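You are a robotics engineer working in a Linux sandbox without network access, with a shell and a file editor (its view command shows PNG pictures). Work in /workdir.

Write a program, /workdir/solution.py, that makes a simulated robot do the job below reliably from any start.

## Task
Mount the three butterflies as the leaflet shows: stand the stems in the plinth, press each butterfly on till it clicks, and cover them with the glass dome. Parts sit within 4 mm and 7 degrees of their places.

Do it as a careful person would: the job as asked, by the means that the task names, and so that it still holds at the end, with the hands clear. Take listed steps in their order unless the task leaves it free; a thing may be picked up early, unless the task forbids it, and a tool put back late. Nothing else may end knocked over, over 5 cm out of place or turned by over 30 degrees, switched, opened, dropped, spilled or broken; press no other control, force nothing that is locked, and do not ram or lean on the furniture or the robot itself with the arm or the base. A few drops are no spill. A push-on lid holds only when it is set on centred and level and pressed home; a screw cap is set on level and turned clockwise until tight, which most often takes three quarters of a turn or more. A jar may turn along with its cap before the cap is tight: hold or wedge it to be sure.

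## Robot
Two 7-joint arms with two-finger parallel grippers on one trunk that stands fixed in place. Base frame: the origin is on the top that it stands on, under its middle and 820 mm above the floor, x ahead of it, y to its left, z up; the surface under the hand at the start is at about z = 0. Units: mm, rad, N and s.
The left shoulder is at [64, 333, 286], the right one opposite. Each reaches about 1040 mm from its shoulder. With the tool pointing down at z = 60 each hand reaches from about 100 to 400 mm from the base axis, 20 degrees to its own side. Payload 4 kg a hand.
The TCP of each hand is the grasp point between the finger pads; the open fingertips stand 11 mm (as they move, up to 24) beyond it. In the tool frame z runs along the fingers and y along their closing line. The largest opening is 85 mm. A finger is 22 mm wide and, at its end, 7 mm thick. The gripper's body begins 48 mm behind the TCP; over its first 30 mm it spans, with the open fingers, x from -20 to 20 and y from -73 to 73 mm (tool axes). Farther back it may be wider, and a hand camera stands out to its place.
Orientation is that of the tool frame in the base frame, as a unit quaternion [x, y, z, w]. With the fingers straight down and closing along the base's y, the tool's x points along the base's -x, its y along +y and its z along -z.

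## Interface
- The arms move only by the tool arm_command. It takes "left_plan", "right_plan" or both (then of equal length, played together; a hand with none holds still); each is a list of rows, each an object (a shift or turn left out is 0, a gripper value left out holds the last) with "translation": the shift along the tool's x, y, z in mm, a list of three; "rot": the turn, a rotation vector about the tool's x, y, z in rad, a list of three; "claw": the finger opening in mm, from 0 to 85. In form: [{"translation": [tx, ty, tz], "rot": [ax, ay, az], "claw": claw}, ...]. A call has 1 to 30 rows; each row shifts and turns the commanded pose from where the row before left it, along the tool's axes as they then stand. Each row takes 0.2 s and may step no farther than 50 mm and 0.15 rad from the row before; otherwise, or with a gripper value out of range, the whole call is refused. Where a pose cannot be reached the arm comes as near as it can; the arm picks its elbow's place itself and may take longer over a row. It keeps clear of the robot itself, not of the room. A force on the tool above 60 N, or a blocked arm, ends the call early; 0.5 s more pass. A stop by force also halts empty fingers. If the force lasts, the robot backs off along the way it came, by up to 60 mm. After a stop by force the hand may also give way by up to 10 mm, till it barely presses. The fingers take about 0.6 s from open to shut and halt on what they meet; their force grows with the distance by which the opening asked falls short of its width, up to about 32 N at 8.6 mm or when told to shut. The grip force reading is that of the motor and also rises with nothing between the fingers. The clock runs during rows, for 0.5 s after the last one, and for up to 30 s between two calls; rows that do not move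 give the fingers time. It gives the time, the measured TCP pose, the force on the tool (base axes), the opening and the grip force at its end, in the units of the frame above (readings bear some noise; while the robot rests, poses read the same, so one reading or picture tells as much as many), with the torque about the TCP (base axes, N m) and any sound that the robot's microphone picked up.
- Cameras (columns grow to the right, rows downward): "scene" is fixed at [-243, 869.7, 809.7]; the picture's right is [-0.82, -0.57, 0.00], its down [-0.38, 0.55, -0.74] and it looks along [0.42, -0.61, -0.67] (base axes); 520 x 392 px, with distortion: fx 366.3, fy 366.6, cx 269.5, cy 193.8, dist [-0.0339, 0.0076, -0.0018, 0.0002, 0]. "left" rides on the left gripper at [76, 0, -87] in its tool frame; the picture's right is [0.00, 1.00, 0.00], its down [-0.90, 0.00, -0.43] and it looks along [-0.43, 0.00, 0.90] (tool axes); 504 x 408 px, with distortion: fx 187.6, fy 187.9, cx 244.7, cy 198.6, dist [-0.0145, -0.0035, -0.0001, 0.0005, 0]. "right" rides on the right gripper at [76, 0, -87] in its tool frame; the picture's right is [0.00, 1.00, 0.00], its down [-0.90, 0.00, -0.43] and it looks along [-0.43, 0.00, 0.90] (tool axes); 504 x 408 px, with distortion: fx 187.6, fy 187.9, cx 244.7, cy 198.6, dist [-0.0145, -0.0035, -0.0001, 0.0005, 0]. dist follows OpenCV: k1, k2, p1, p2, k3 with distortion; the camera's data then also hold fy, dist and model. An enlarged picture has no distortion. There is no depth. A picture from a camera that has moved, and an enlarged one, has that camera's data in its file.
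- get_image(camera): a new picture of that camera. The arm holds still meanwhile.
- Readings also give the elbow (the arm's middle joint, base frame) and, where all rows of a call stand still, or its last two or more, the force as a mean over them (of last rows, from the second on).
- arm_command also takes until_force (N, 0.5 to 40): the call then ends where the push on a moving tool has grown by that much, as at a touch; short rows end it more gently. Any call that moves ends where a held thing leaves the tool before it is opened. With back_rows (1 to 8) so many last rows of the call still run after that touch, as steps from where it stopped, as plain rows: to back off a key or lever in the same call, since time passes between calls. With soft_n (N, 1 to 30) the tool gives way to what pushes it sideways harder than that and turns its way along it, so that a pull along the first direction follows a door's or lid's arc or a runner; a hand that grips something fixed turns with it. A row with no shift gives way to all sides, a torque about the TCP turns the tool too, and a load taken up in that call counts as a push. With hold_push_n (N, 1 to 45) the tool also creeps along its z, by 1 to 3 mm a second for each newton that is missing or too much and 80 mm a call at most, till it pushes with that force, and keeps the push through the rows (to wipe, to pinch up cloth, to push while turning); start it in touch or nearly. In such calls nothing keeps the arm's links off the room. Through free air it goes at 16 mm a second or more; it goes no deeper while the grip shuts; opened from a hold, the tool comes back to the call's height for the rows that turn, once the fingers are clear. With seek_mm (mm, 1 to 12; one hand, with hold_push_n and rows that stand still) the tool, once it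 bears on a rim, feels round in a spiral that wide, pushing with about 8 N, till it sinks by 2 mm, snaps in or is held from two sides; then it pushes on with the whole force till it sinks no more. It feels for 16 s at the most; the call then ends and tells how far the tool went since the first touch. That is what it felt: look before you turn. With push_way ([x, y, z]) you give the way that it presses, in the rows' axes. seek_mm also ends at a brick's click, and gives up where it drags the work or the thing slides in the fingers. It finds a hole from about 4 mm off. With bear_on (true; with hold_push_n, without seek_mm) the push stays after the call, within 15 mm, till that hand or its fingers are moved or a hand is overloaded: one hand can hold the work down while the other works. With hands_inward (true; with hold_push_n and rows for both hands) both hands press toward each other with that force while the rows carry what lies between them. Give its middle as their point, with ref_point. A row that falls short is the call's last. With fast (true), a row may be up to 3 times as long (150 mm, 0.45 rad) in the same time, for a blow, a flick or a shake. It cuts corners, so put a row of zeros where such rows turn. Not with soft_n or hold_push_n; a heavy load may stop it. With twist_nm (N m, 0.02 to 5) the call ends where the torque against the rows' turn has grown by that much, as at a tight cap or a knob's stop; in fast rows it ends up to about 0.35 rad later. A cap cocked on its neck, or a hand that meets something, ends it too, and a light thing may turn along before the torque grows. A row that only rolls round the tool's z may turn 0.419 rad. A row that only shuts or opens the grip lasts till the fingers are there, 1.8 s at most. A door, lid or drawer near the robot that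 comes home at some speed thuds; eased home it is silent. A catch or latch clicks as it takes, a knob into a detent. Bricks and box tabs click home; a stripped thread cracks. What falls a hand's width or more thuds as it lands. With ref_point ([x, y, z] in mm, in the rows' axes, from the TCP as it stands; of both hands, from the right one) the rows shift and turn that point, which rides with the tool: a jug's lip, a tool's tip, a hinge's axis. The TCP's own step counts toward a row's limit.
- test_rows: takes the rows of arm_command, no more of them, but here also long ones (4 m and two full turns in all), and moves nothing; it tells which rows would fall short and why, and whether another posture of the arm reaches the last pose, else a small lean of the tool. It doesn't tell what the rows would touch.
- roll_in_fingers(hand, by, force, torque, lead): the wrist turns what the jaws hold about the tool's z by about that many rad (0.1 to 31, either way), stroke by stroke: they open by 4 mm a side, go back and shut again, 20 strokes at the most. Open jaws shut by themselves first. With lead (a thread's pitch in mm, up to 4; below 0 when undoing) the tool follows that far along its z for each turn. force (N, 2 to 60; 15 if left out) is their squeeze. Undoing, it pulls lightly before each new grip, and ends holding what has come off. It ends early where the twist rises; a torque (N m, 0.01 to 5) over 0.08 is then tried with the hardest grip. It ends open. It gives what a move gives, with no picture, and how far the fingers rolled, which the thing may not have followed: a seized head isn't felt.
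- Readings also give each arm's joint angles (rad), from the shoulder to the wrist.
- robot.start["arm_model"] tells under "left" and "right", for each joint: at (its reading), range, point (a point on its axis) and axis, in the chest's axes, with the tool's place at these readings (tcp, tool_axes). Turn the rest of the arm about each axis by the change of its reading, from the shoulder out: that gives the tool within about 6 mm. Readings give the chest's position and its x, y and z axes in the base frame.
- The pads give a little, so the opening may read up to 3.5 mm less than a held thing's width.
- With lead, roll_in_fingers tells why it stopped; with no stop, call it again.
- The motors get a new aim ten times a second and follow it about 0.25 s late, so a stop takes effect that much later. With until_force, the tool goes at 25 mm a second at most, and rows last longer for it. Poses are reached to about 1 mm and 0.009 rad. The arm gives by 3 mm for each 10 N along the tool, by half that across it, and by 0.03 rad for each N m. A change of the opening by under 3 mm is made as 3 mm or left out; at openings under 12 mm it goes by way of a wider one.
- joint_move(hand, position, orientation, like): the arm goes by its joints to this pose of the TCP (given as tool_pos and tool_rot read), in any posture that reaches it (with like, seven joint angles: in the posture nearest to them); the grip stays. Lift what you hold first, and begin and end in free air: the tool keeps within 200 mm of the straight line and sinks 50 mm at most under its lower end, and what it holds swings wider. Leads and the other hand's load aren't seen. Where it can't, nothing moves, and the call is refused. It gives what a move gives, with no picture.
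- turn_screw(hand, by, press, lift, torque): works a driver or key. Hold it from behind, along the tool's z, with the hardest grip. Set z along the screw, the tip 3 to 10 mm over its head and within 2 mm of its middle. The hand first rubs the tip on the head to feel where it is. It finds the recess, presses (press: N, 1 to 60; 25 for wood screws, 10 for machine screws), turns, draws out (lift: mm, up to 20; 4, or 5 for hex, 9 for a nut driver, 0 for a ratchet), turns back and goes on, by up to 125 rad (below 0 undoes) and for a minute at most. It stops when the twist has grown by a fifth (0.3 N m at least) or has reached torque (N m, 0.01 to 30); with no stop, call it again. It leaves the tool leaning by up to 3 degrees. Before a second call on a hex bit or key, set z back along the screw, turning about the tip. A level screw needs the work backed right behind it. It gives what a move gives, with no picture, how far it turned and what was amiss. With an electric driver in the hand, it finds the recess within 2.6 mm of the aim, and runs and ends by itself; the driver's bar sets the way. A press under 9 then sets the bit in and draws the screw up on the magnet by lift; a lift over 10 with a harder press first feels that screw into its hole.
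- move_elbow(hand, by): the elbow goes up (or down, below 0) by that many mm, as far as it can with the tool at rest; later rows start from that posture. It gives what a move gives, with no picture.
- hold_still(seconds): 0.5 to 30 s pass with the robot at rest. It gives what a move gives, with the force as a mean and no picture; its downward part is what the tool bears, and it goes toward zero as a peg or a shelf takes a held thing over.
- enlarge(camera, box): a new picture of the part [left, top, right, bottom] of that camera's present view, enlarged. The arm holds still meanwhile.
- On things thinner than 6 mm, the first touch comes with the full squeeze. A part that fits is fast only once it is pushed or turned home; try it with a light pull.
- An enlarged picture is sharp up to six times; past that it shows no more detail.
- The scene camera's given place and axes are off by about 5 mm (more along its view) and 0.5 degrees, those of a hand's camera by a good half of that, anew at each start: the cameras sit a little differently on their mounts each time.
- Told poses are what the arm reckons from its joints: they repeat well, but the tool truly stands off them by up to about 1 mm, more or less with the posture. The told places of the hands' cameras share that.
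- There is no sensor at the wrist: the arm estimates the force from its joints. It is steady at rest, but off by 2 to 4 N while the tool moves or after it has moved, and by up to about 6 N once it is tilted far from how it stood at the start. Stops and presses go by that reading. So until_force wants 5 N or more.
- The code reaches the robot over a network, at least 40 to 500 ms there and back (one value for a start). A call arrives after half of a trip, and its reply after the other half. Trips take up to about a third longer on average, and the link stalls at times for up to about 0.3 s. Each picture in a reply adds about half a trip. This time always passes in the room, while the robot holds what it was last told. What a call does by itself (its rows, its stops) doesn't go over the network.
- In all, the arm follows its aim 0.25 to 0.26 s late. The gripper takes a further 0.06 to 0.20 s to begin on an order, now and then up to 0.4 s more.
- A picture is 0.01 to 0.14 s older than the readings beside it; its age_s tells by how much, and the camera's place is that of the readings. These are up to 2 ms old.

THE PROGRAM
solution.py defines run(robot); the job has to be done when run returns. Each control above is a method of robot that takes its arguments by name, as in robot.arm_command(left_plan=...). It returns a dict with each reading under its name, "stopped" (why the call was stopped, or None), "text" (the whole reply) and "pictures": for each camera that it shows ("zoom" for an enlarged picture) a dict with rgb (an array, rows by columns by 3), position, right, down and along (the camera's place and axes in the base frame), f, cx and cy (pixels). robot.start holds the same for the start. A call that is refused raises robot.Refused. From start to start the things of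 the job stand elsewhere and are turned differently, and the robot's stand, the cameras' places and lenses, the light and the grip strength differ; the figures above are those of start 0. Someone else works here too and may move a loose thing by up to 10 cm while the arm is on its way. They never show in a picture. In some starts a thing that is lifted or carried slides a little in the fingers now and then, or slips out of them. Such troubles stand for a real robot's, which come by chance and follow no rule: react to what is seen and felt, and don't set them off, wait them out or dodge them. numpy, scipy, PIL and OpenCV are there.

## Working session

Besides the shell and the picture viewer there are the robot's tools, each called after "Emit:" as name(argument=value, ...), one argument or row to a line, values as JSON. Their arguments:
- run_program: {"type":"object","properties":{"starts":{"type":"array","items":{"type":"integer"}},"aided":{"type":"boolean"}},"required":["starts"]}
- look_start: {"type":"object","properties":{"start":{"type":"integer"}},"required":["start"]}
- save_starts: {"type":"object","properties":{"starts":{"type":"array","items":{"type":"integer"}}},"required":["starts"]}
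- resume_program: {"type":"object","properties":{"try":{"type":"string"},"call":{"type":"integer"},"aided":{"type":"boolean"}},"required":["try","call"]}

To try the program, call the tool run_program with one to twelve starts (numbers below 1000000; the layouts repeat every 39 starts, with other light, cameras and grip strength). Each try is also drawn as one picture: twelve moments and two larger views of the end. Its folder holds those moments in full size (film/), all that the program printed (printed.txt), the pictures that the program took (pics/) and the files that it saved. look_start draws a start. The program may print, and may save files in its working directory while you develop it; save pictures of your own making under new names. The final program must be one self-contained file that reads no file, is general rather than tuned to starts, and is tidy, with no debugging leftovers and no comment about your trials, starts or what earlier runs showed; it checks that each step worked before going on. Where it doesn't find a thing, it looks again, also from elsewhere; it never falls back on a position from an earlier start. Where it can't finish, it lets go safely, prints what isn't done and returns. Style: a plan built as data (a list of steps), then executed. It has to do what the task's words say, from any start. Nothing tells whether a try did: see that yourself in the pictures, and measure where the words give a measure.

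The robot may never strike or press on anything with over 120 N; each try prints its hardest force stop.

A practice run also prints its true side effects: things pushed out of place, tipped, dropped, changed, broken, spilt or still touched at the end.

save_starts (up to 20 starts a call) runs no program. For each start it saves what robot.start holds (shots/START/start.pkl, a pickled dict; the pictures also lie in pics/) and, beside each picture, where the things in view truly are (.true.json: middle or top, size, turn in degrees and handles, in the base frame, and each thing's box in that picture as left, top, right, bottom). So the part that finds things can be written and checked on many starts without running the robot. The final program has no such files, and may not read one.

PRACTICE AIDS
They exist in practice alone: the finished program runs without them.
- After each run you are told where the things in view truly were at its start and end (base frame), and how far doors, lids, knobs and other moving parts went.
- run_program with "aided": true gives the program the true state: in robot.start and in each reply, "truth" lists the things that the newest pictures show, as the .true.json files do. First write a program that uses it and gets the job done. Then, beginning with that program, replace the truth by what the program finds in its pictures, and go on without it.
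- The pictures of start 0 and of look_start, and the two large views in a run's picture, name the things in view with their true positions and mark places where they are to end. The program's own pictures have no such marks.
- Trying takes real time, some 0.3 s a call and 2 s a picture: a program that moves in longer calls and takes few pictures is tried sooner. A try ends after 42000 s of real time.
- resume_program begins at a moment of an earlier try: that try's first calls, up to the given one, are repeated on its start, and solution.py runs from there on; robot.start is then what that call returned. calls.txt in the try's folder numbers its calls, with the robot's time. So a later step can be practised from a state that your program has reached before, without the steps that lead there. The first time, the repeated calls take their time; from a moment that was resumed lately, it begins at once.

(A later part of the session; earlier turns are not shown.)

```bash
cd /workdir && ls && wc -l src/* && cat src/10_geometry.py src/20_shapes.py
```

```text
dev_collect0.py
dev_collect1.py
dev_log.py
dev_steps.py
dev_survey.py
dv.py
err13.pkl
k.py
lib0.py
m.png
m2.png
mont.py
pics
rect.py
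runs
shots
solution.py
src
start0
t1.py
t2.py
t3.py
t4.py
t5.py
t6.py
t7.py
tab.py
  149 src/10_geometry.py
  155 src/20_shapes.py
  204 src/30_vision.py
  175 src/40_hands.py
  121 src/50_bench.py
  151 src/60_survey.py
  955 total
"""Mount three enamel butterflies on brass stems in a plinth and cover them with a glass dome.

Every thing is found by fitting its outline to the pictures of the two hand cameras.  One hand
carries a part while the other watches it from the side.  Lengths are in mm, and poses are
4 x 4 matrices in the base frame.
"""
from copy import copy
from dataclasses import dataclass, field, replace
from functools import cached_property
from itertools import permutations, product

import cv2
import numpy as np
from numpy.linalg import inv, norm
from scipy.spatial.transform import Rotation


class Setback(Exception):
    """A step did not work out; it may be tried again after a fresh look."""


# ------------------------------------------------------------------------------------ geometry

UP = np.array([0.0, 0.0, 1.0])


def shift(*offset):
    pose = np.eye(4)
    pose[:3, 3] = np.hstack(offset)
    return pose


def spin(vector):
    pose = np.eye(4)
    pose[:3, :3] = Rotation.from_rotvec(vector).as_matrix()
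    return pose


def turn(axis, degrees):
    return spin(np.radians(degrees) * np.eye(3)["xyz".index(axis)])


def rotvec(pose):
    return Rotation.from_matrix(pose[:3, :3]).as_rotvec()


def carry(pose, points):
    """Points moved by a pose, or by each of a stack of poses."""
    return points @ np.swapaxes(pose[..., :3, :3], -1, -2) + pose[..., None, :3, 3]


def unit(vectors):
    return vectors / np.maximum(norm(vectors, axis=-1, keepdims=True), 1e-9)


def dot(a, b):
    return (a * b).sum(-1)


def swing(a, b):
    """The rotation vector of the shortest turn from direction a to direction b."""
    axis = np.cross(a, b)
    return unit(axis) * np.arctan2(norm(axis), a @ b)


def tilt(pose):
    return np.degrees(norm(swing(UP, pose[:3, 2])))


def about(point, motion):
    """The motion, made round a point instead of the origin."""
    return shift(point) @ motion @ shift(-point)


def line(start, goal, stride=10.0, extra_turns=0):
    """Poses from start to goal: straight, with z swung the short way and rolled as needed."""
    tip = swing(start[:3, 2], goal[:3, 2])
    roll = rotvec(inv(spin(tip) @ start) @ goal)[2] + 2 * np.pi * extra_turns
    way = goal[:3, 3] - start[:3, 3]
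    count = int(np.ceil(max(norm(way) / stride, (norm(tip) + abs(roll)) * 300 / stride, 1)))
    share = np.arange(1, count + 1)[:, None] / count
    poses = np.tile(np.eye(4), (count, 1, 1))
    poses[:, :3, :3] = (Rotation.from_rotvec(share * tip).as_matrix() @ start[:3, :3]
                        @ Rotation.from_rotvec(share * roll * UP).as_matrix())
    poses[:, :3, 3] = start[:3, 3] + share * way
    return poses


@dataclass
class Solid:
    """A box, or a cylinder along z, centred on its frame."""
    frame: np.ndarray
    half: np.ndarray
    is_round: bool = False
    is_clear: bool = False

    def moved(self, pose):
        return replace(self, frame=pose @ self.frame)

    def local(self, points):
        return (points - self.frame[:3, 3]) @ self.frame[:3, :3]

    def distance(self, points):
        x, y, z = np.moveaxis(np.abs(self.local(points)), -1, 0)
        if self.is_round:
            x, y = np.sqrt(x * x + y * y), 0.0 * y
        x, y, z = x - self.half[0], y - self.half[1], z - self.half[2]
        outside = np.sqrt(np.maximum(x, 0) ** 2 + np.maximum(y, 0) ** 2 + np.maximum(z, 0) ** 2)
        return outside + np.minimum(np.maximum(np.maximum(x, y), z), 0)

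    def hides(self, points, eye, margin):
        """Whether the solid, grown by margin, stands between the eye and each point."""
        origin, half = self.local(eye), self.half + margin
        ray = self.local(points) - origin + 1e-9
        a, b = (-half - origin) / ray, (half - origin) / ray
        enter, leave = np.minimum(a, b).max(1), np.maximum(a, b).min(1)
        if self.is_round:
            square = dot(ray[:, :2], ray[:, :2])
            nearest = -(ray[:, :2] @ origin[:2]) / square
            chord = nearest ** 2 - (origin[:2] @ origin[:2] - half[0] ** 2) / square
            chord = np.sqrt(np.maximum(chord, 0))
            enter, leave = np.maximum(enter, nearest - chord), np.minimum(leave, nearest + chord)
        return (enter < leave) & (enter < 1) & (leave > 0)

    def skin(self, spacing):
        """Points spread over the surface."""
        axes = [np.linspace(-h, h, int(np.ceil(2 * h / spacing)) + 1) for h in self.half]
        grid = np.array(list(product(*axes)))
        grid = grid[(np.abs(grid) > self.half - 1e-6).any(1)]
        if self.is_round:
            grid[:, :2] = unit(grid[:, :2]) * np.abs(grid[:, :2]).max(1, keepdims=True)
        return carry(self.frame, grid)


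def box(*spans):
    spans = np.array(spans, float)
    return Solid(shift(spans.mean(1)), np.ptp(spans, axis=1) / 2)


def cylinder(radius, bottom, top, x=0.0, y=0.0, is_clear=False):
    half = np.array([radius, radius, (top - bottom) / 2])
    return Solid(shift(x, y, (bottom + top) / 2), half, True, is_clear)


def rod(a, b, radius):
    frame = shift(a) @ spin(swing(UP, unit(b - a)))
    return cylinder(radius, -radius / 2, norm(b - a) + radius / 2).moved(frame)


# -------------------------------------------------------------------------------------- shapes
# An edge sample is a row: point, tangent, the side on which the outside lies, the way its face
# looks (the last two are zero where they do not matter), and the radius of a rounded edge.

def strand(corners, radius=0.0, facing=(0, 0, 0), rim_of=None, spacing=1.5):
    """Edge samples along a polyline; with rim_of it is the rim of a plate with that normal."""
    corners = np.array(corners, float)
    lengths = np.r_[0, np.cumsum(norm(np.diff(corners, axis=0), axis=1))]
    count = max(2, int(lengths[-1] / spacing))
    along = (np.arange(count) + 0.5) * lengths[-1] / count
    points = np.stack([np.interp(along, lengths, c) for c in corners.T], 1)
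    tangents = unit(np.diff(corners, axis=0))[np.searchsorted(lengths, along) - 1]
    outside = np.cross(tangents, rim_of) if rim_of else 0 * points
    rest = np.c_[outside, np.tile(np.r_[facing, radius], (count, 1))]
    return np.vstack([np.c_[points, side * tangents, rest] for side in ((1, -1) if radius else (1,))])


def ring(size, z, x=0.0, y=0.0, **options):
    angles = np.linspace(0, 2 * np.pi, 97)
    corners = np.c_[x + size * np.cos(angles), y + size * np.sin(angles), np.full(97, z)]
    return strand(corners, **options)


def shaft(radius, bottom, top, **options):
    return strand([(0, 0, bottom), (0, 0, top)], radius, **options)


@dataclass(eq=False)
class Shape:
    solids: list
    edges: np.ndarray
    length: float = 0.0
    symmetry: float = 15.0    # it looks the same when turned by this many degrees


def stem_shape(length):
    edges = [shaft(3, 2, 20), shaft(6.4, 22, 31, spacing=1.0), shaft(3, 33, length - 2),
             ring(6.4, 22), ring(6.4, 31), ring(2, length, spacing=1.0), ring(2, 0, spacing=1.0)]
    return Shape([cylinder(3, 2, length - 2), cylinder(2, 0, length), cylinder(6.4, 22, 31)],
                 np.vstack(edges), length)


WING_RIMS = [[(4.6, 18.6), (9.1, 14.9), (13.9, 16.8), (15.5, 22.1), (12.6, 25.7)],
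             [(13.8, 28.7), (19.0, 32.2), (21.6, 39.4), (21.0, 43.1), (14.9, 42.1), (6.3, 36.5), (4.0, 32.0)]]
ENAMELS = [[(3.7, 29.8), (12.8, 29.0), (17.3, 31.9), (19.4, 38.1), (18.7, 41.4), (13.8, 40.7), (6.9, 36.0)],
           [(2.8, 26.1), (4.6, 19.7), (8.6, 16.3), (12.7, 18.2), (13.9, 22.5), (11.3, 25.8)]]


def butterfly_shape():
    """The socket stands on the origin; the wings spread along y, alike on both faces."""
    edges = [shaft(6.25, 0, 12, spacing=0.8), ring(6.25, 0, spacing=1.0), ring(6.25, 12)]
    for side in (1, -1):
        edges += [strand([(0, side * y, z) for y, z in rim], 1.0, rim_of=(side, 0, 0)) for rim in WING_RIMS]
        for face, enamel in product((1, -1), ENAMELS):
            edges.append(strand([(1.3 * face, side * y, z) for y, z in enamel + enamel[:1]], facing=(face, 0, 0)))
    solids = [cylinder(6.25, 0, 12), cylinder(2.5, 12, 37),
              box((-1.6, 1.6), (-23, 23), (27, 44)), box((-1.6, 1.6), (-17, 17), (13.5, 27))]
    return Shape(solids, np.vstack(edges), 44.0, 180.0)


def dome_shape():
    edges = [ring(53.5, 1.8, radius=1.8, spacing=4), shaft(12, 163, 175, spacing=1.5),
             ring(12, 175, spacing=2), ring(12, 163, spacing=2), ring(12, 151, spacing=2)]
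    solids = [cylinder(55.5, 0, 138, is_clear=True), cylinder(42, 138, 152, is_clear=True),
              cylinder(12, 163, 175), cylinder(6.5, 152, 179)]
    return Shape(solids, np.vstack(edges), 179.0)


# The plinth's x runs from its nameplate to its back, so y is to the left as the leaflet is read.
HOLES = {"back": (21.0, 0.0), "front left": (-10.5, 18.2), "front right": (-10.5, -18.2)}
FELT_TOP, HOLE_DEPTH, DOME_LEDGE, SOCKET_DEPTH = 26.0, 20.0, 16.0, 10.0

# The board carries a rack with a hole for each stem and a peg for each butterfly.
BOARD_TOP = 8.0
RACK_HOLES = [(x, 47.0, 12.0) for x in (-36.0, 2.0, 40.0)]
PEGS = [(x, -171.0, 16.0) for x in (-62.0, -20.0, 22.0)]


def plinth_shape():
    edges = [ring(size, FELT_TOP + 0.2, *hole, spacing=1.2) for hole in HOLES.values() for size in (3.4, 5.7)]
    edges += [ring(48.7, FELT_TOP - 1.8, spacing=3), ring(48.7, DOME_LEDGE, spacing=6),
              ring(63.7, 10, spacing=6), ring(64, 0, spacing=6)]
    solids = [cylinder(64, 0, 10), cylinder(59, 10, DOME_LEDGE), cylinder(48.7, DOME_LEDGE, FELT_TOP - 1.8),
              cylinder(46.6, DOME_LEDGE, FELT_TOP)]
    return Shape(solids, np.vstack(edges), FELT_TOP, 120.0)


def oblong(left, right, front, back, z):
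    return strand([(left, front, z), (right, front, z), (right, back, z), (left, back, z), (left, front, z)], spacing=5)


def board_shape():
    solids = [box((-95, 95), (-200, 200), (0, BOARD_TOP)), box((-50, 54), (36, 58), (0, 25))]
    solids += [cylinder(size, 0, z + pin, x, y) for x, y, z in PEGS for size, pin in ((7, 0), (2.5, 9))]
    return Shape(solids, np.vstack([oblong(-88, 88, -193, 193, BOARD_TOP), oblong(-50, 54, 36, 58, 24.5)]), 0.0, 360.0)


STEMS = {"long stem": 105.0, "medium stem": 75.0, "short stem": 45.0}
BUTTERFLIES = {"blue butterfly": 290.0, "orange butterfly": 45.0, "yellow butterfly": 88.0}    # hues in Lab
SHAPES = {"board": board_shape(), "plinth": plinth_shape(), "dome": dome_shape(),
          **{name: stem_shape(length) for name, length in STEMS.items()},
          **dict.fromkeys(BUTTERFLIES, butterfly_shape())}

# Space to keep out of, in the board's frame: the wall, its shelf, and the salon's things all round.
KEEP_OUT = [box((335, 900), (-900, 1200), (0, 1200)), box((200, 400), (-600, -30), (420, 640)),
            box((145, 400), (-900, 1200), (0, 120)), box((108, 400), (160, 330), (0, 85)),
            box((-90, 400), (-900, -235), (0, 55)), box((30, 400), (-900, -410), (0, 200)),
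            box((-60, 400), (375, 1200), (0, 110)), box((-110, 400), (580, 1200), (0, 290))]
TABLE_AND_POST = [box((-400, 900), (-1200, 1200), (-200, 0)), box((-160, 55), (-60, 60), (0, 1000))]


@dataclass(eq=False)
class Body:
    name: str
    pose: np.ndarray

    @property
    def shape(self):
        return SHAPES[self.name]

    def solids(self):
        return [solid.moved(self.pose) for solid in self.shape.solids]

    def at(self, height):
        """The point at that height on its axis."""
        return self.pose[:3, 3] + height * self.pose[:3, 2]

    def bounds(self, margin=0.0):
        """Points all over it, and as many that far to every side."""
        points = np.vstack([solid.skin(50) for solid in self.solids()])
        return np.vstack([points + margin * way for way in np.vstack([np.eye(3), -np.eye(3)])])


def fingertip(gap):
    """How far the fingertips stand beyond the TCP; the linkage swings them out as they shut."""
    return np.sqrt(57.5 ** 2 - (gap / 2 - 5.7) ** 2) - 33.0


def gripper(gap):
    """The camera, the palm, the fingers and their linkage, in the tool frame."""
    tip, inner = fingertip(gap), gap / 2
    solids = [box((30, 106), (-22, 22), (-135, -83)), box((-58, -30), (-22, 22), (-135, -83)),
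              cylinder(44, -160, -104), box((-20, 20), (-42, 42), (-104, -72)), box((-18, 18), (-22, 22), (-72, -53))]
    for side in (1, -1):
        for width, (y0, y1), span in ((11, (0, 6.5), (tip - 37.5, tip)), (7.5, (6.5, 13), (tip - 40, tip - 5)),
                                      (14, (0, 18), (tip - 52, tip - 37.5))):
            solids.append(box((-width, width), (side * (inner + y0), side * (inner + y1)), span))
        root, joint = np.array([0, side * 13.2, -77.5]), np.array([0, side * (inner + 7.5), tip - 44.5])
        knuckle = np.array([0, side * (inner + 25.5), tip - 51])
        crank = np.array([0, side * (57 + gap / 9), -65 - gap / 3.2])
        for width, a, b in ((18, root, root + 0.65 * (joint - root)), (13.5, root, joint), (14, joint, knuckle),
                            (11, knuckle, crank), (7, np.array([0, side * 30.6, -83.5]), crank)):
            link = box((-width, width), (-6.5, 6.5), (-6, norm(b - a) + 6))
            solids.append(link.moved(shift(a) @ spin(swing(UP, unit(b - a)))))
    return solids
```

```bash
cd /workdir && cat src/30_vision.py
```

```text
# -------------------------------------------------------------------------------------- vision

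class View:
    """An enlarged picture, its camera's pose, what stood in its way, and how far it may be off."""

    def __init__(self, picture, eye, blockers=(), doubt=0.5):
        self.eye, self.blockers, self.doubt = eye, list(blockers), doubt
        self.f, self.centre = picture["f"], np.array([picture["cx"], picture["cy"]])
        self.rgb = np.float32(picture["rgb"]) / 255
        self.lab = cv2.GaussianBlur(cv2.cvtColor(self.rgb, cv2.COLOR_RGB2Lab), (0, 0), 0.9)

    def pixels(self, points):
        local = (points - self.eye[:3, 3]) @ self.eye[:3, :3]
        return self.centre + self.f * local[..., :2] / np.maximum(local[..., 2:], 1)

    def read(self, image, points):
        """The image's values at a table of points in space."""
        return cv2.remap(image, np.float32(self.pixels(points)), None, cv2.INTER_LINEAR,
                         borderMode=cv2.BORDER_REPLICATE)

    def shows(self, points, scenery=()):
        pixels = self.pixels(points)
        shown = ((pixels > 3) & (pixels < np.array(self.rgb.shape[1::-1]) - 4)).all(1)
        return shown & unhidden(points, self.eye[:3, 3], self.blockers, 0.5) & unhidden(
            points, self.eye[:3, 3], scenery, -0.3)

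    @cached_property
    def grain(self):
        """The direction of the edge at each pixel, as a vector of twice its angle and length up to 1."""
        dx, dy = (cv2.Sobel(self.lab, -1, *order) / 8 for order in ((1, 0), (0, 1)))
        xx, xy, yy = dot(dx, dx), dot(dx, dy), dot(dy, dy)
        grain = np.dstack([yy - xx, -2 * xy]) / (xx + yy + 2.0 ** 2)[..., None]
        return np.pad(cv2.GaussianBlur(grain, (0, 0), 0.8)[1:-1, 1:-1], ((1, 1), (1, 1), (0, 0)))


def unhidden(points, eye, solids, margin):
    shown = np.ones(len(points), bool)
    for solid in solids:
        if not solid.is_clear:
            shown &= ~solid.hides(points, eye, margin)
    return shown


def outline(body, eye):
    """The body's edges as seen from the eye: points, unit vectors along and across, weights."""
    points, along, outside, facing, radius = np.split(body.shape.edges, [3, 6, 9, 12], axis=1)
    eye = (eye - body.pose[:3, 3]) @ body.pose[:3, :3]
    rays = unit(points - eye)
    across = np.cross(along, rays)
    weights = norm(across, axis=1)
    across = unit(across)
    points = points + radius * across
    keep = (weights > 0.3) & (dot(across, outside) >= 0) & (dot(facing, rays) <= -0.3 * norm(facing, axis=1))
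    keep &= unhidden(points, eye, [solid for solid in body.shape.solids if solid.is_round], -0.3)
    turned = body.pose[:3, :3].T
    return carry(body.pose, points[keep]), np.cross(rays, across)[keep] @ turned, across[keep] @ turned, weights[keep]


def edge_marks(view, points, along, across, reach, most=6):
    """Offsets (mm) and strengths (0 to 1) of the picture's edges within reach across each point."""
    pixel = np.median(norm(points - view.eye[:3, 3], axis=1)) / view.f
    count = int(reach / (0.7 * pixel)) + 6
    offsets = np.arange(-count, count + 1) * 0.7 * pixel
    middle = points[:, None] + offsets[:, None] * across[:, None]
    strips = np.stack([view.read(view.lab, middle + k * 1.5 * pixel * along[:, None]) for k in (-1, 0, 1)])
    steep = norm(np.gradient(strips.mean(0), axis=1), axis=2) / 0.7
    askew = norm(strips[2] - strips[0], axis=2) / 3
    before, here, after = steep[:, :-2], steep[:, 1:-1], steep[:, 2:]
    clean = np.maximum(here ** 2 - 3 * askew[:, 1:-1] ** 2, 0) * ((here > before) & (here >= after))
    places = offsets[1:-1] + 0.35 * pixel * (after - before) / np.maximum(2 * here - before - after, 1e-6)
    best = np.argsort(-clean, axis=1)[:, :most]
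    clean = np.take_along_axis(clean, best, 1)
    return np.take_along_axis(places, best, 1) * (clean > 0), clean / (clean + 1.5 ** 2), np.full(len(points), pixel)


def twist(amounts):
    return shift(amounts[:3]) @ spin(amounts[3:])


def lever(frame, points, across):
    """How far each small shift and turn of the frame moves the points across their edges."""
    return np.c_[across @ frame[:3, :3], np.cross(points - frame[:3, 3], across) @ frame[:3, :3]]


def settle(levers, places, strengths, weights, sharpness, starts, blurs):
    """From each start, pull the model onto the nearest edges; the best end and its matches."""
    def agreement(x, blur):
        width = np.maximum(sharpness, blur)
        miss = np.float32((places - (x @ levers.T)[..., None]) / width[:, None])
        return strengths * np.exp(-0.5 * miss * miss), width

    def merit(x, blur):
        return agreement(x, blur)[0].max(2) @ weights - 0.5 * dot(x, x)

    x = starts[np.argsort(-merit(starts, blurs[0]))[:24]]
    for blur in np.repeat(blurs, 3):
        votes, width = agreement(x, blur)
        votes *= (weights / width ** 2)[:, None] / (votes.sum(2, keepdims=True) + 0.3)
        stiffness = (levers.T * votes.sum(2)[:, None]) @ levers + np.eye(x.shape[1])
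        x = np.linalg.solve(stiffness, ((votes * places).sum(2) @ levers)[..., None])[..., 0]
    best = x[np.argmax(merit(x, 0))]
    return best, agreement(best[None], 1.5 * sharpness)[0].max(2)[0]


@dataclass
class Fit:
    body: Body
    shares: np.ndarray    # for each view, the share of the visible outline that lies on edges
    seen: np.ndarray      # for each view, the share of the outline that is not hidden
    slips: np.ndarray     # for each view, the twist by which its camera was off

    @property
    def quality(self):
        return self.shares @ self.seen / max(self.seen.sum(), 0.25)

    @property
    def evidence(self):
        """Grows with the outline that is found and falls with the outline that is missed."""
        return (self.shares - 0.42) @ self.seen * len(self.body.shape.edges)


def fit(body, spread, views, scenery=(), pivot=None, mount_spread=None):
    """Move the body till its outline lies on the views' edges.

    spread tells how far it may be off along and round the pivot's axes (mm, degrees).  Each view
    may be off by its own doubt, and with mount_spread all views may share an error of the camera.
    """
    pivot = body.pose if pivot is None else pivot
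    blocks = [spread, mount_spread or [0] * 6] + [[view.doubt] * 3 + [0] * 3 for view in views]
    scales = np.array(blocks, float) * np.r_[1, 1, 1, np.radians([1, 1, 1])]
    x, dice, eyes = np.zeros(scales.size), np.random.default_rng(0), [view.eye for view in views]
    shares, seen = np.zeros(len(views)), np.zeros(len(views))

    def state():
        amounts = x.reshape(-1, 6) * scales
        frame = pivot @ twist(amounts[0])
        return frame, Body(body.name, frame @ inv(pivot) @ body.pose), amounts[1] + amounts[2:]

    for looseness in (1.0, 0.25, 0.0):
        frame, moved, slips = state()
        parts, scatter = [], 0.0
        for index, view in enumerate(views):
            view = copy(view)
            view.eye = eyes[index] @ twist(slips[index])
            points, along, across, weights = outline(moved, view.eye[:3, 3])
            shown = view.shows(points, scenery)
            seen[index] = weights[shown].sum() / weights.sum() if shown.sum() > 5 else 0
            if seen[index]:
                points, along, across, weights = points[shown], along[shown], across[shown], weights[shown]
                levers = np.zeros((len(points), *scales.shape))
                levers[:, 0] = lever(frame, points, across)
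                levers[:, 1] = levers[:, 2 + index] = -lever(view.eye, points, across)
                levers = (levers * scales).reshape(len(points), -1)
                scatter = max(scatter, looseness * np.percentile(norm(levers, axis=1), 80))
                places, strengths, pixel = edge_marks(view, points, along, across, 1 + 2.5 * scatter)
                parts.append((levers, places + (levers @ x)[:, None], strengths, weights,
                              np.hypot(0.5 * pixel, 0.15), np.full(len(points), index)))
        if not parts:
            break
        *tables, owners = map(np.concatenate, zip(*parts))
        starts = x + looseness * np.linspace(0, 1.3, 1500 if looseness else 1)[:, None] ** 0.5 * dice.normal(
            size=(1500 if looseness else 1, x.size))
        x, matches = settle(*tables, starts, scatter * np.array([0.3, 0.15, 0.07, 0]))
        shares = np.bincount(owners, matches * tables[3], len(views)) / np.maximum(
            np.bincount(owners, tables[3], len(views)), 1e-9)
    _, moved, slips = state()
    return Fit(moved, shares, seen, slips)


def scan(name, stances, view, area, step):
    """The body in each stance is slid over the area; where its outline best follows the edges."""
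    offsets = np.array(list(product(*[np.arange(-7.5, 8) * step] * 2, [0])))
    low, high = area.min(0) + 8 * step, area.max(0) + 8 * step
    centres = np.array(list(product(*[np.arange(low[k], high[k], 16 * step) for k in (0, 1)], [0])))
    finds = []
    for centre, stance in product(centres, stances):
        points, along, _, weights = outline(Body(name, shift(centre) @ stance), view.eye[:3, 3])
        some = slice(None, None, max(1, len(points) // 70))
        points, along, weights = points[some], along[some], weights[some]
        dx, dy = unit(view.pixels(points + along) - view.pixels(points)).T
        doubled = np.c_[dx * dx - dy * dy, 2 * dx * dy] * (weights / weights.sum())[:, None]
        scores = view.read(view.grain, offsets[:, None] + points).reshape(len(offsets), -1) @ doubled.ravel()
        finds.append((scores.max(), Body(name, shift(centre + offsets[scores.argmax()]) @ stance)))
    peaks = []
    for _, body in sorted(finds, key=lambda find: -find[0])[:200]:
        if all(norm(body.at(26) - peak.at(26)) > 15 for peak in peaks):
            peaks.append(body)
    return peaks


def tint(body, views):
    """The colour (a and b of Lab) of a butterfly's enamel, where no glare washes it out."""
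    spots = np.array([0.6 * np.mean(enamel, axis=0) + 0.4 * np.array(corner)
                      for enamel in ENAMELS for corner in enamel])
    spots = np.vstack([spots, spots * (-1, 1)])
    colours = [np.zeros((1, 2))]
    for view in views:
        face = np.sign(dot(view.eye[:3, 3] - body.at(0), body.pose[:3, 0]))
        points = carry(body.pose, np.c_[np.full(len(spots), 1.3 * face), spots])
        colours.append(view.read(view.lab, points[None])[0, view.shows(points), 1:])
    colours = np.vstack(colours)
    return colours[norm(colours, axis=1) >= np.percentile(norm(colours, axis=1), 60)].mean(0)
```

```bash
cd /workdir && cat src/40_hands.py src/50_bench.py
```

```text
# --------------------------------------------------------------------------------------- hands

SHOULDERS = {"left": (60.0, 330.0, 286.0), "right": (60.0, -330.0, 286.0)}
UPPER_ARM, FOREARM, WRIST_TO_TCP, ARM_RADIUS = 420.8, 314.3, 309.4, 50.0
OPEN = 85.0
AMPLE = 20.0


def hanging(heading, lean=0.0):
    """The tool turned down, its camera toward the heading, leaning away from the camera's side."""
    return turn("z", heading - 180) @ turn("y", lean + 180)


def frame_of(position, *axes):
    pose = shift(position)
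    pose[:3, :3] = Rotation.from_matrix(np.transpose(axes)).as_matrix()
    return pose


def eye_of(picture):
    return frame_of(picture["position"], picture["right"], picture["down"], picture["along"])


def clearance(poses, solids, obstacles):
    """For each pose, how near the solids that it carries come to the obstacles (AMPLE at most)."""
    gaps = np.full(len(poses), AMPLE)
    rough = carry(poses, np.vstack([solid.skin(40) for solid in solids]))
    fine = np.vstack([solid.skin(np.clip(solid.half.min() / 1.5, 4.5, 12)) for solid in solids])
    for obstacle in obstacles:
        near = obstacle.distance(rough).min(1) < gaps + 28
        if near.any():
            gaps[near] = np.minimum(gaps[near], obstacle.distance(carry(poses[near], fine)).min(1))
    return gaps


class Link:
    """The robot's controls, with the latest readings and all that it has heard."""

    def __init__(self, robot):
        self.robot, self.readings, self.sounds = robot, dict(robot.start), []

    def call(self, control, **arguments):
        try:
            reply = getattr(self.robot, control)(**arguments)
        except self.robot.Refused as refusal:
            raise Setback(f"the robot refused: {refusal}") from refusal
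        self.readings.update(reply)
        if reply.get("heard"):
            self.sounds.append(str(reply["heard"]))
        return reply


class Hand:
    """One arm with its gripper and its camera; load is what it holds, in the tool frame."""

    def __init__(self, link, side):
        self.link, self.side, self.load = link, side, None
        self.shoulder = np.array(SHOULDERS[side])
        self.lens = link.readings["pictures"][side]
        self.mount = inv(self.pose) @ eye_of(self.lens)
        self.mount_error, self.doubt = np.eye(4), 3.0

    def reading(self, name):
        return np.array(self.link.readings[f"{self.side}_{name}"], float)

    @property
    def pose(self):
        return frame_of(self.reading("tool_pos"), *Rotation.from_quat(self.reading("tool_rot")).as_matrix().T)

    @property
    def gap(self):
        return float(np.clip(self.reading("finger_gap"), 0, OPEN))

    @property
    def held(self):
        return Body(self.load.name, self.pose @ self.load.pose)

    def cargo(self):
        """All that moves with the tool, in its frame."""
        return gripper(self.gap) + (self.load.solids() if self.load else [])

    def arm(self):
        """The arm's links where they are now."""
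        joints = [self.shoulder * (1, 1, 0), self.shoulder, self.reading("elbow"),
                  *carry(self.pose, np.outer([-WRIST_TO_TCP, -175], UP))]
        return [rod(a, b, ARM_RADIUS) for a, b in zip(joints, joints[1:])]

    def posture(self, poses):
        """Points along the arm, elbow up, and how far (about rad) each pose is from being awkward."""
        pointing, closing = poses[:, :3, 2], poses[:, :3, 1]
        wrist = poses[:, :3, 3] - WRIST_TO_TCP * pointing
        reach, out = norm(wrist - self.shoulder, axis=1), unit(wrist - self.shoulder)
        hinge = unit(np.cross(UP, out))
        ahead = (reach ** 2 + UPPER_ARM ** 2 - FOREARM ** 2) / (2 * reach)
        rise = np.sqrt(np.maximum(UPPER_ARM ** 2 - ahead ** 2, 0))
        elbow = self.shoulder + ahead[:, None] * out + rise[:, None] * np.cross(out, hinge)
        forearm = unit(wrist - elbow)
        bend_axis = unit(np.cross(forearm, pointing))
        swivel, bend, roll = np.arccos(np.clip(
            [dot(bend_axis, hinge), dot(forearm, pointing), -dot(bend_axis, closing)], -1, 1))
        ease = np.min([(reach - 258) / 150, (725 - reach) / 150, 2.0 - swivel, bend - 0.3, 1.9 - bend,
                       2.75 - roll], axis=0)
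        spine = [elbow + share * (wrist - elbow) for share in np.linspace(0, 1, 6)]
        spine += [wrist + length * pointing for length in (50, 100, 140)]
        return np.stack(spine, 1), ease

    def ease(self, poses):
        return self.posture(poses)[1]

    def room(self, poses, solids, obstacles):
        """In each pose, the clearance of the arm and of the solids that move with the tool."""
        spine = self.posture(poses)[0]
        arm = [obstacle.distance(spine).min(1) - ARM_RADIUS for obstacle in obstacles]
        return np.min([clearance(poses, solids, obstacles), *arm], axis=0)

    def scope(self, poses, solids, obstacles, lifts=(), backs=()):
        """The least room in each pose, lifted and backed off too; -inf where the arm is not at ease."""
        poses = np.array(poses)
        least = np.full(len(poses), AMPLE)
        tests = [poses] + [shift(lift * UP) @ poses for lift in lifts] + [poses @ shift(-back * UP) for back in backs]
        for test in tests:
            least[self.ease(test) < 0] = -np.inf
        for test in tests:
            free = least > 0
            if free.any():
                least[free] = np.minimum(least[free], self.room(test[free], solids, obstacles))
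        return least

    def command(self, rows, **options):
        """Play rows; tells whether they ended at a touch that was asked for."""
        for first in range(0, len(rows), 30):
            plan = {f"{self.side}_plan": rows[first:first + 30]}
            stopped = self.link.call("arm_command", **plan, **options).get("stopped")
            if stopped and "as much as was asked" in stopped:
                return True
            if stopped:
                raise Setback(stopped)
        return False

    def move(self, goal, stride=30.0, extra_turns=0, **options):
        poses = [self.pose, *line(self.pose, goal, stride, extra_turns)]
        steps = [inv(a) @ b for a, b in zip(poses, poses[1:])]
        rows = [{"translation": step[:3, 3].tolist(), "rot": rotvec(step).tolist()} for step in steps]
        return self.command(rows, **options)

    def off(self, goal):
        """How far the fingertips are from where that pose would have them, turning included."""
        miss = inv(self.pose) @ goal
        return norm(miss[:3, 3]) + 30 * norm(rotvec(miss))

    def home_in(self, goal, tolerance=0.6):
        for _ in range(4):
            if self.off(goal) > tolerance:
                self.move(goal, 10.0)

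    def grip(self, gap):
        self.command([{"claw": float(gap)}])

    def picture(self, points=None):
        """A picture enlarged on the points, or of all that the camera sees."""
        size = np.array(self.lens["rgb"].shape[1::-1], float)
        middle, half = size / 2, size / 2
        if points is not None:
            local = carry(inv(self.pose @ self.mount @ self.mount_error), points)
            rays = np.clip(local[:, :2] / np.maximum(local[:, 2:], 1), -1.5, 1.5)
            square = dot(rays, rays)[:, None]
            k1, k2 = self.lens.get("dist", (0, 0))[:2]
            pixels = (self.lens["cx"], self.lens["cy"]) + self.lens["f"] * rays * (1 + square * (k1 + k2 * square))
            pixels = np.clip(pixels, 0, size)
            half = size / 2 * np.clip(1.08 * np.max(np.ptp(pixels, axis=0) / size), 1 / 6, 1)
            middle = np.clip((pixels.min(0) + pixels.max(0)) / 2, half, size - half)
        reply = self.link.call("enlarge", camera=self.side, box=np.r_[middle - half, middle + half].tolist())
        return reply["pictures"]["zoom"]


# --------------------------------------------------------------------------------------- bench

IN_FRONT = shift(290, -250, 0)    # where the hands look first, before the board has been seen
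RESTS = {"left": shift(20, 430, 320) @ hanging(0), "right": shift(0, -360, 330) @ hanging(0)}


def raised(pose, height):
    return shift(0, 0, max(0.0, height - pose[2, 3])) @ pose


def column(base, bottom, top, radius):
    """Points round a stretch of a pose's z axis."""
    angles, heights = np.arange(8) * np.pi / 4, np.linspace(bottom, top, 4)
    return carry(base, np.array([(radius * np.cos(a), radius * np.sin(a), z) for a in angles for z in heights]))


class Bench:
    """The two hands and the things that are known to stand or lie before them."""

    def __init__(self, robot):
        self.link = Link(robot)
        self.hands = [Hand(self.link, side) for side in SHOULDERS]
        self.things, self.clicked, self.is_calibrated = {}, set(), False

    @property
    def board(self):
        return self.things["board"].pose if "board" in self.things else IN_FRONT

    def other(self, hand):
        return self.hands[1 - self.hands.index(hand)]

    def holder(self, name):
        return next((hand for hand in self.hands if hand.load and hand.load.name == name), None)

    def scenery(self, *without):
        """The solids of the things that are in no hand."""
        return [solid for name, body in self.things.items() if name not in without and not self.holder(name)
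                for solid in body.solids()]

    def fixtures(self):
        return TABLE_AND_POST + [solid.moved(self.board) for solid in KEEP_OUT]

    def obstacles(self, hand, *without):
        """All that the hand has to keep clear of; tall things may stand anywhere till the dome is found."""
        other = self.other(hand)
        solids = self.fixtures() + self.scenery(*without) + other.arm()
        solids += [solid.moved(other.pose) for solid in other.cargo()]
        if "dome" not in self.things:
            solids.append(box((-400, 400), (-400, 500), (0, 195)).moved(self.board))
        return solids

    def view(self, hand, points=None):
        picture, other = hand.picture(points), self.other(hand)
        blockers = [solid.moved(hand.pose) for solid in gripper(hand.gap)[1:]]
        blockers += [solid.moved(other.pose) for solid in gripper(other.gap)] + other.arm()[2:]
        return View(picture, eye_of(picture) @ hand.mount_error, blockers, hand.doubt)

    def route(self, hand, goal):
        """The shortest free way to the goal, as legs of (pose, extra turns of the wrist); or None."""
        start, cargo, obstacles = hand.pose, hand.cargo(), self.obstacles(hand)
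        ends = np.array([start, goal])
        least_room = min(14, *hand.room(ends, cargo, obstacles)) - 2
        least_ease = min(0, *hand.ease(ends)) - 0.1
        heights = (0, *(ends[:, 2, 3].max() + [0.1, 30]), 150, 200, 250, 300, 350, 400)
        routes = [[raised(start, height), raised(goal, height), goal] for height in sorted(heights)]
        for height, heading in product((330, 400), (0, 270, 90)):
            midway = shift(self.board[0, 3] + 50, ends[:, 1, 3].mean(), height) @ hanging(heading)
            routes.append([raised(start, height - 60), midway, raised(goal, height - 60), goal])
        for stops in routes:
            legs, poses = [], [ends]
            for a, b in zip([start, *stops], stops):
                if not np.allclose(a, b, atol=0.2):
                    turns = next((k for k in (0, 1, -1) if hand.ease(line(a, b, 10, k)).min() >= least_ease), None)
                    legs.append((b, turns))
                    poses.append(line(a, b, 10, turns or 0))
            if all(turns is not None for _, turns in legs) and hand.room(
                    np.vstack(poses), cargo, obstacles).min() >= least_room:
                return legs
        return None

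    def travel(self, hand, goal):
        if hand.off(goal) < 3:
            return
        legs = self.route(hand, goal)
        if legs is None:
            raise Setback(f"the {hand.side} hand has no free way")
        for pose, extra_turns in legs:
            hand.move(pose, 25.0 if hand.load else 35.0, extra_turns)

    def rest(self, hand):
        self.travel(hand, self.board @ RESTS[hand.side])

    def watch(self, hand, points, subjects, earlier=()):
        """Bring the hand's camera to where it sees the points well, from another side than the earlier eyes."""
        centre, other = points.mean(0), self.other(hand)
        screens = [replace(solid, is_clear=False) for solid in self.scenery(*subjects)]
        screens += [solid.moved(other.pose) for solid in gripper(other.gap)] + other.arm()[2:]
        poses, merits = [], []
        for bearing, slope, distance in product(range(0, 360, 20), (22, 38), (180, 250, 330)):
            eye = (shift(centre) @ turn("z", bearing) @ turn("y", -slope))[:3] @ (distance, 0, 0, 1)
            spread = min([norm(np.cross(unit(np.cross(UP, eye - centre)), unit(np.cross(UP, was - centre))))
                          for was in earlier], default=1.0)
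            merit = 4 * unhidden(points, eye, screens, 2.0).mean() + 2 * min(spread, 0.9) - distance / 300
            for lean, heading in product((0, 20, 40), range(0, 360, 45)):
                attitude = turn("z", bearing) @ turn("y", lean) @ hanging(heading)
                poses.append(shift(eye - (attitude @ hand.mount)[:3, 3]) @ attitude)
                merits.append(merit - lean / 200)
        poses = np.array(poses)
        local = carry(inv(poses), points)
        rays = unit(carry(inv(hand.mount), local))
        in_sight = unhidden(local.reshape(-1, 3), hand.mount[:3, 3], hand.cargo()[1:], 3.0).reshape(len(poses), -1)
        in_sight &= (np.abs(rays[..., :2]) < rays[..., 2:] * (1.1, 0.9)).all(2)
        merits += 4 * in_sight.mean(1) + 0.5 * rays[..., 2].mean(1) - np.array([hand.off(p) for p in poses]) / 900
        merits[hand.ease(poses) < 0.1] = -np.inf
        for batch in np.split(np.argsort(-merits)[:600], 20):
            for pose in poses[batch][hand.scope(poses[batch], hand.cargo(), self.obstacles(hand)) >= AMPLE]:
                if self.route(hand, pose) is not None:
                    return self.travel(hand, pose)
        raise Setback(f"the {hand.side} hand finds no place to watch from")
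```

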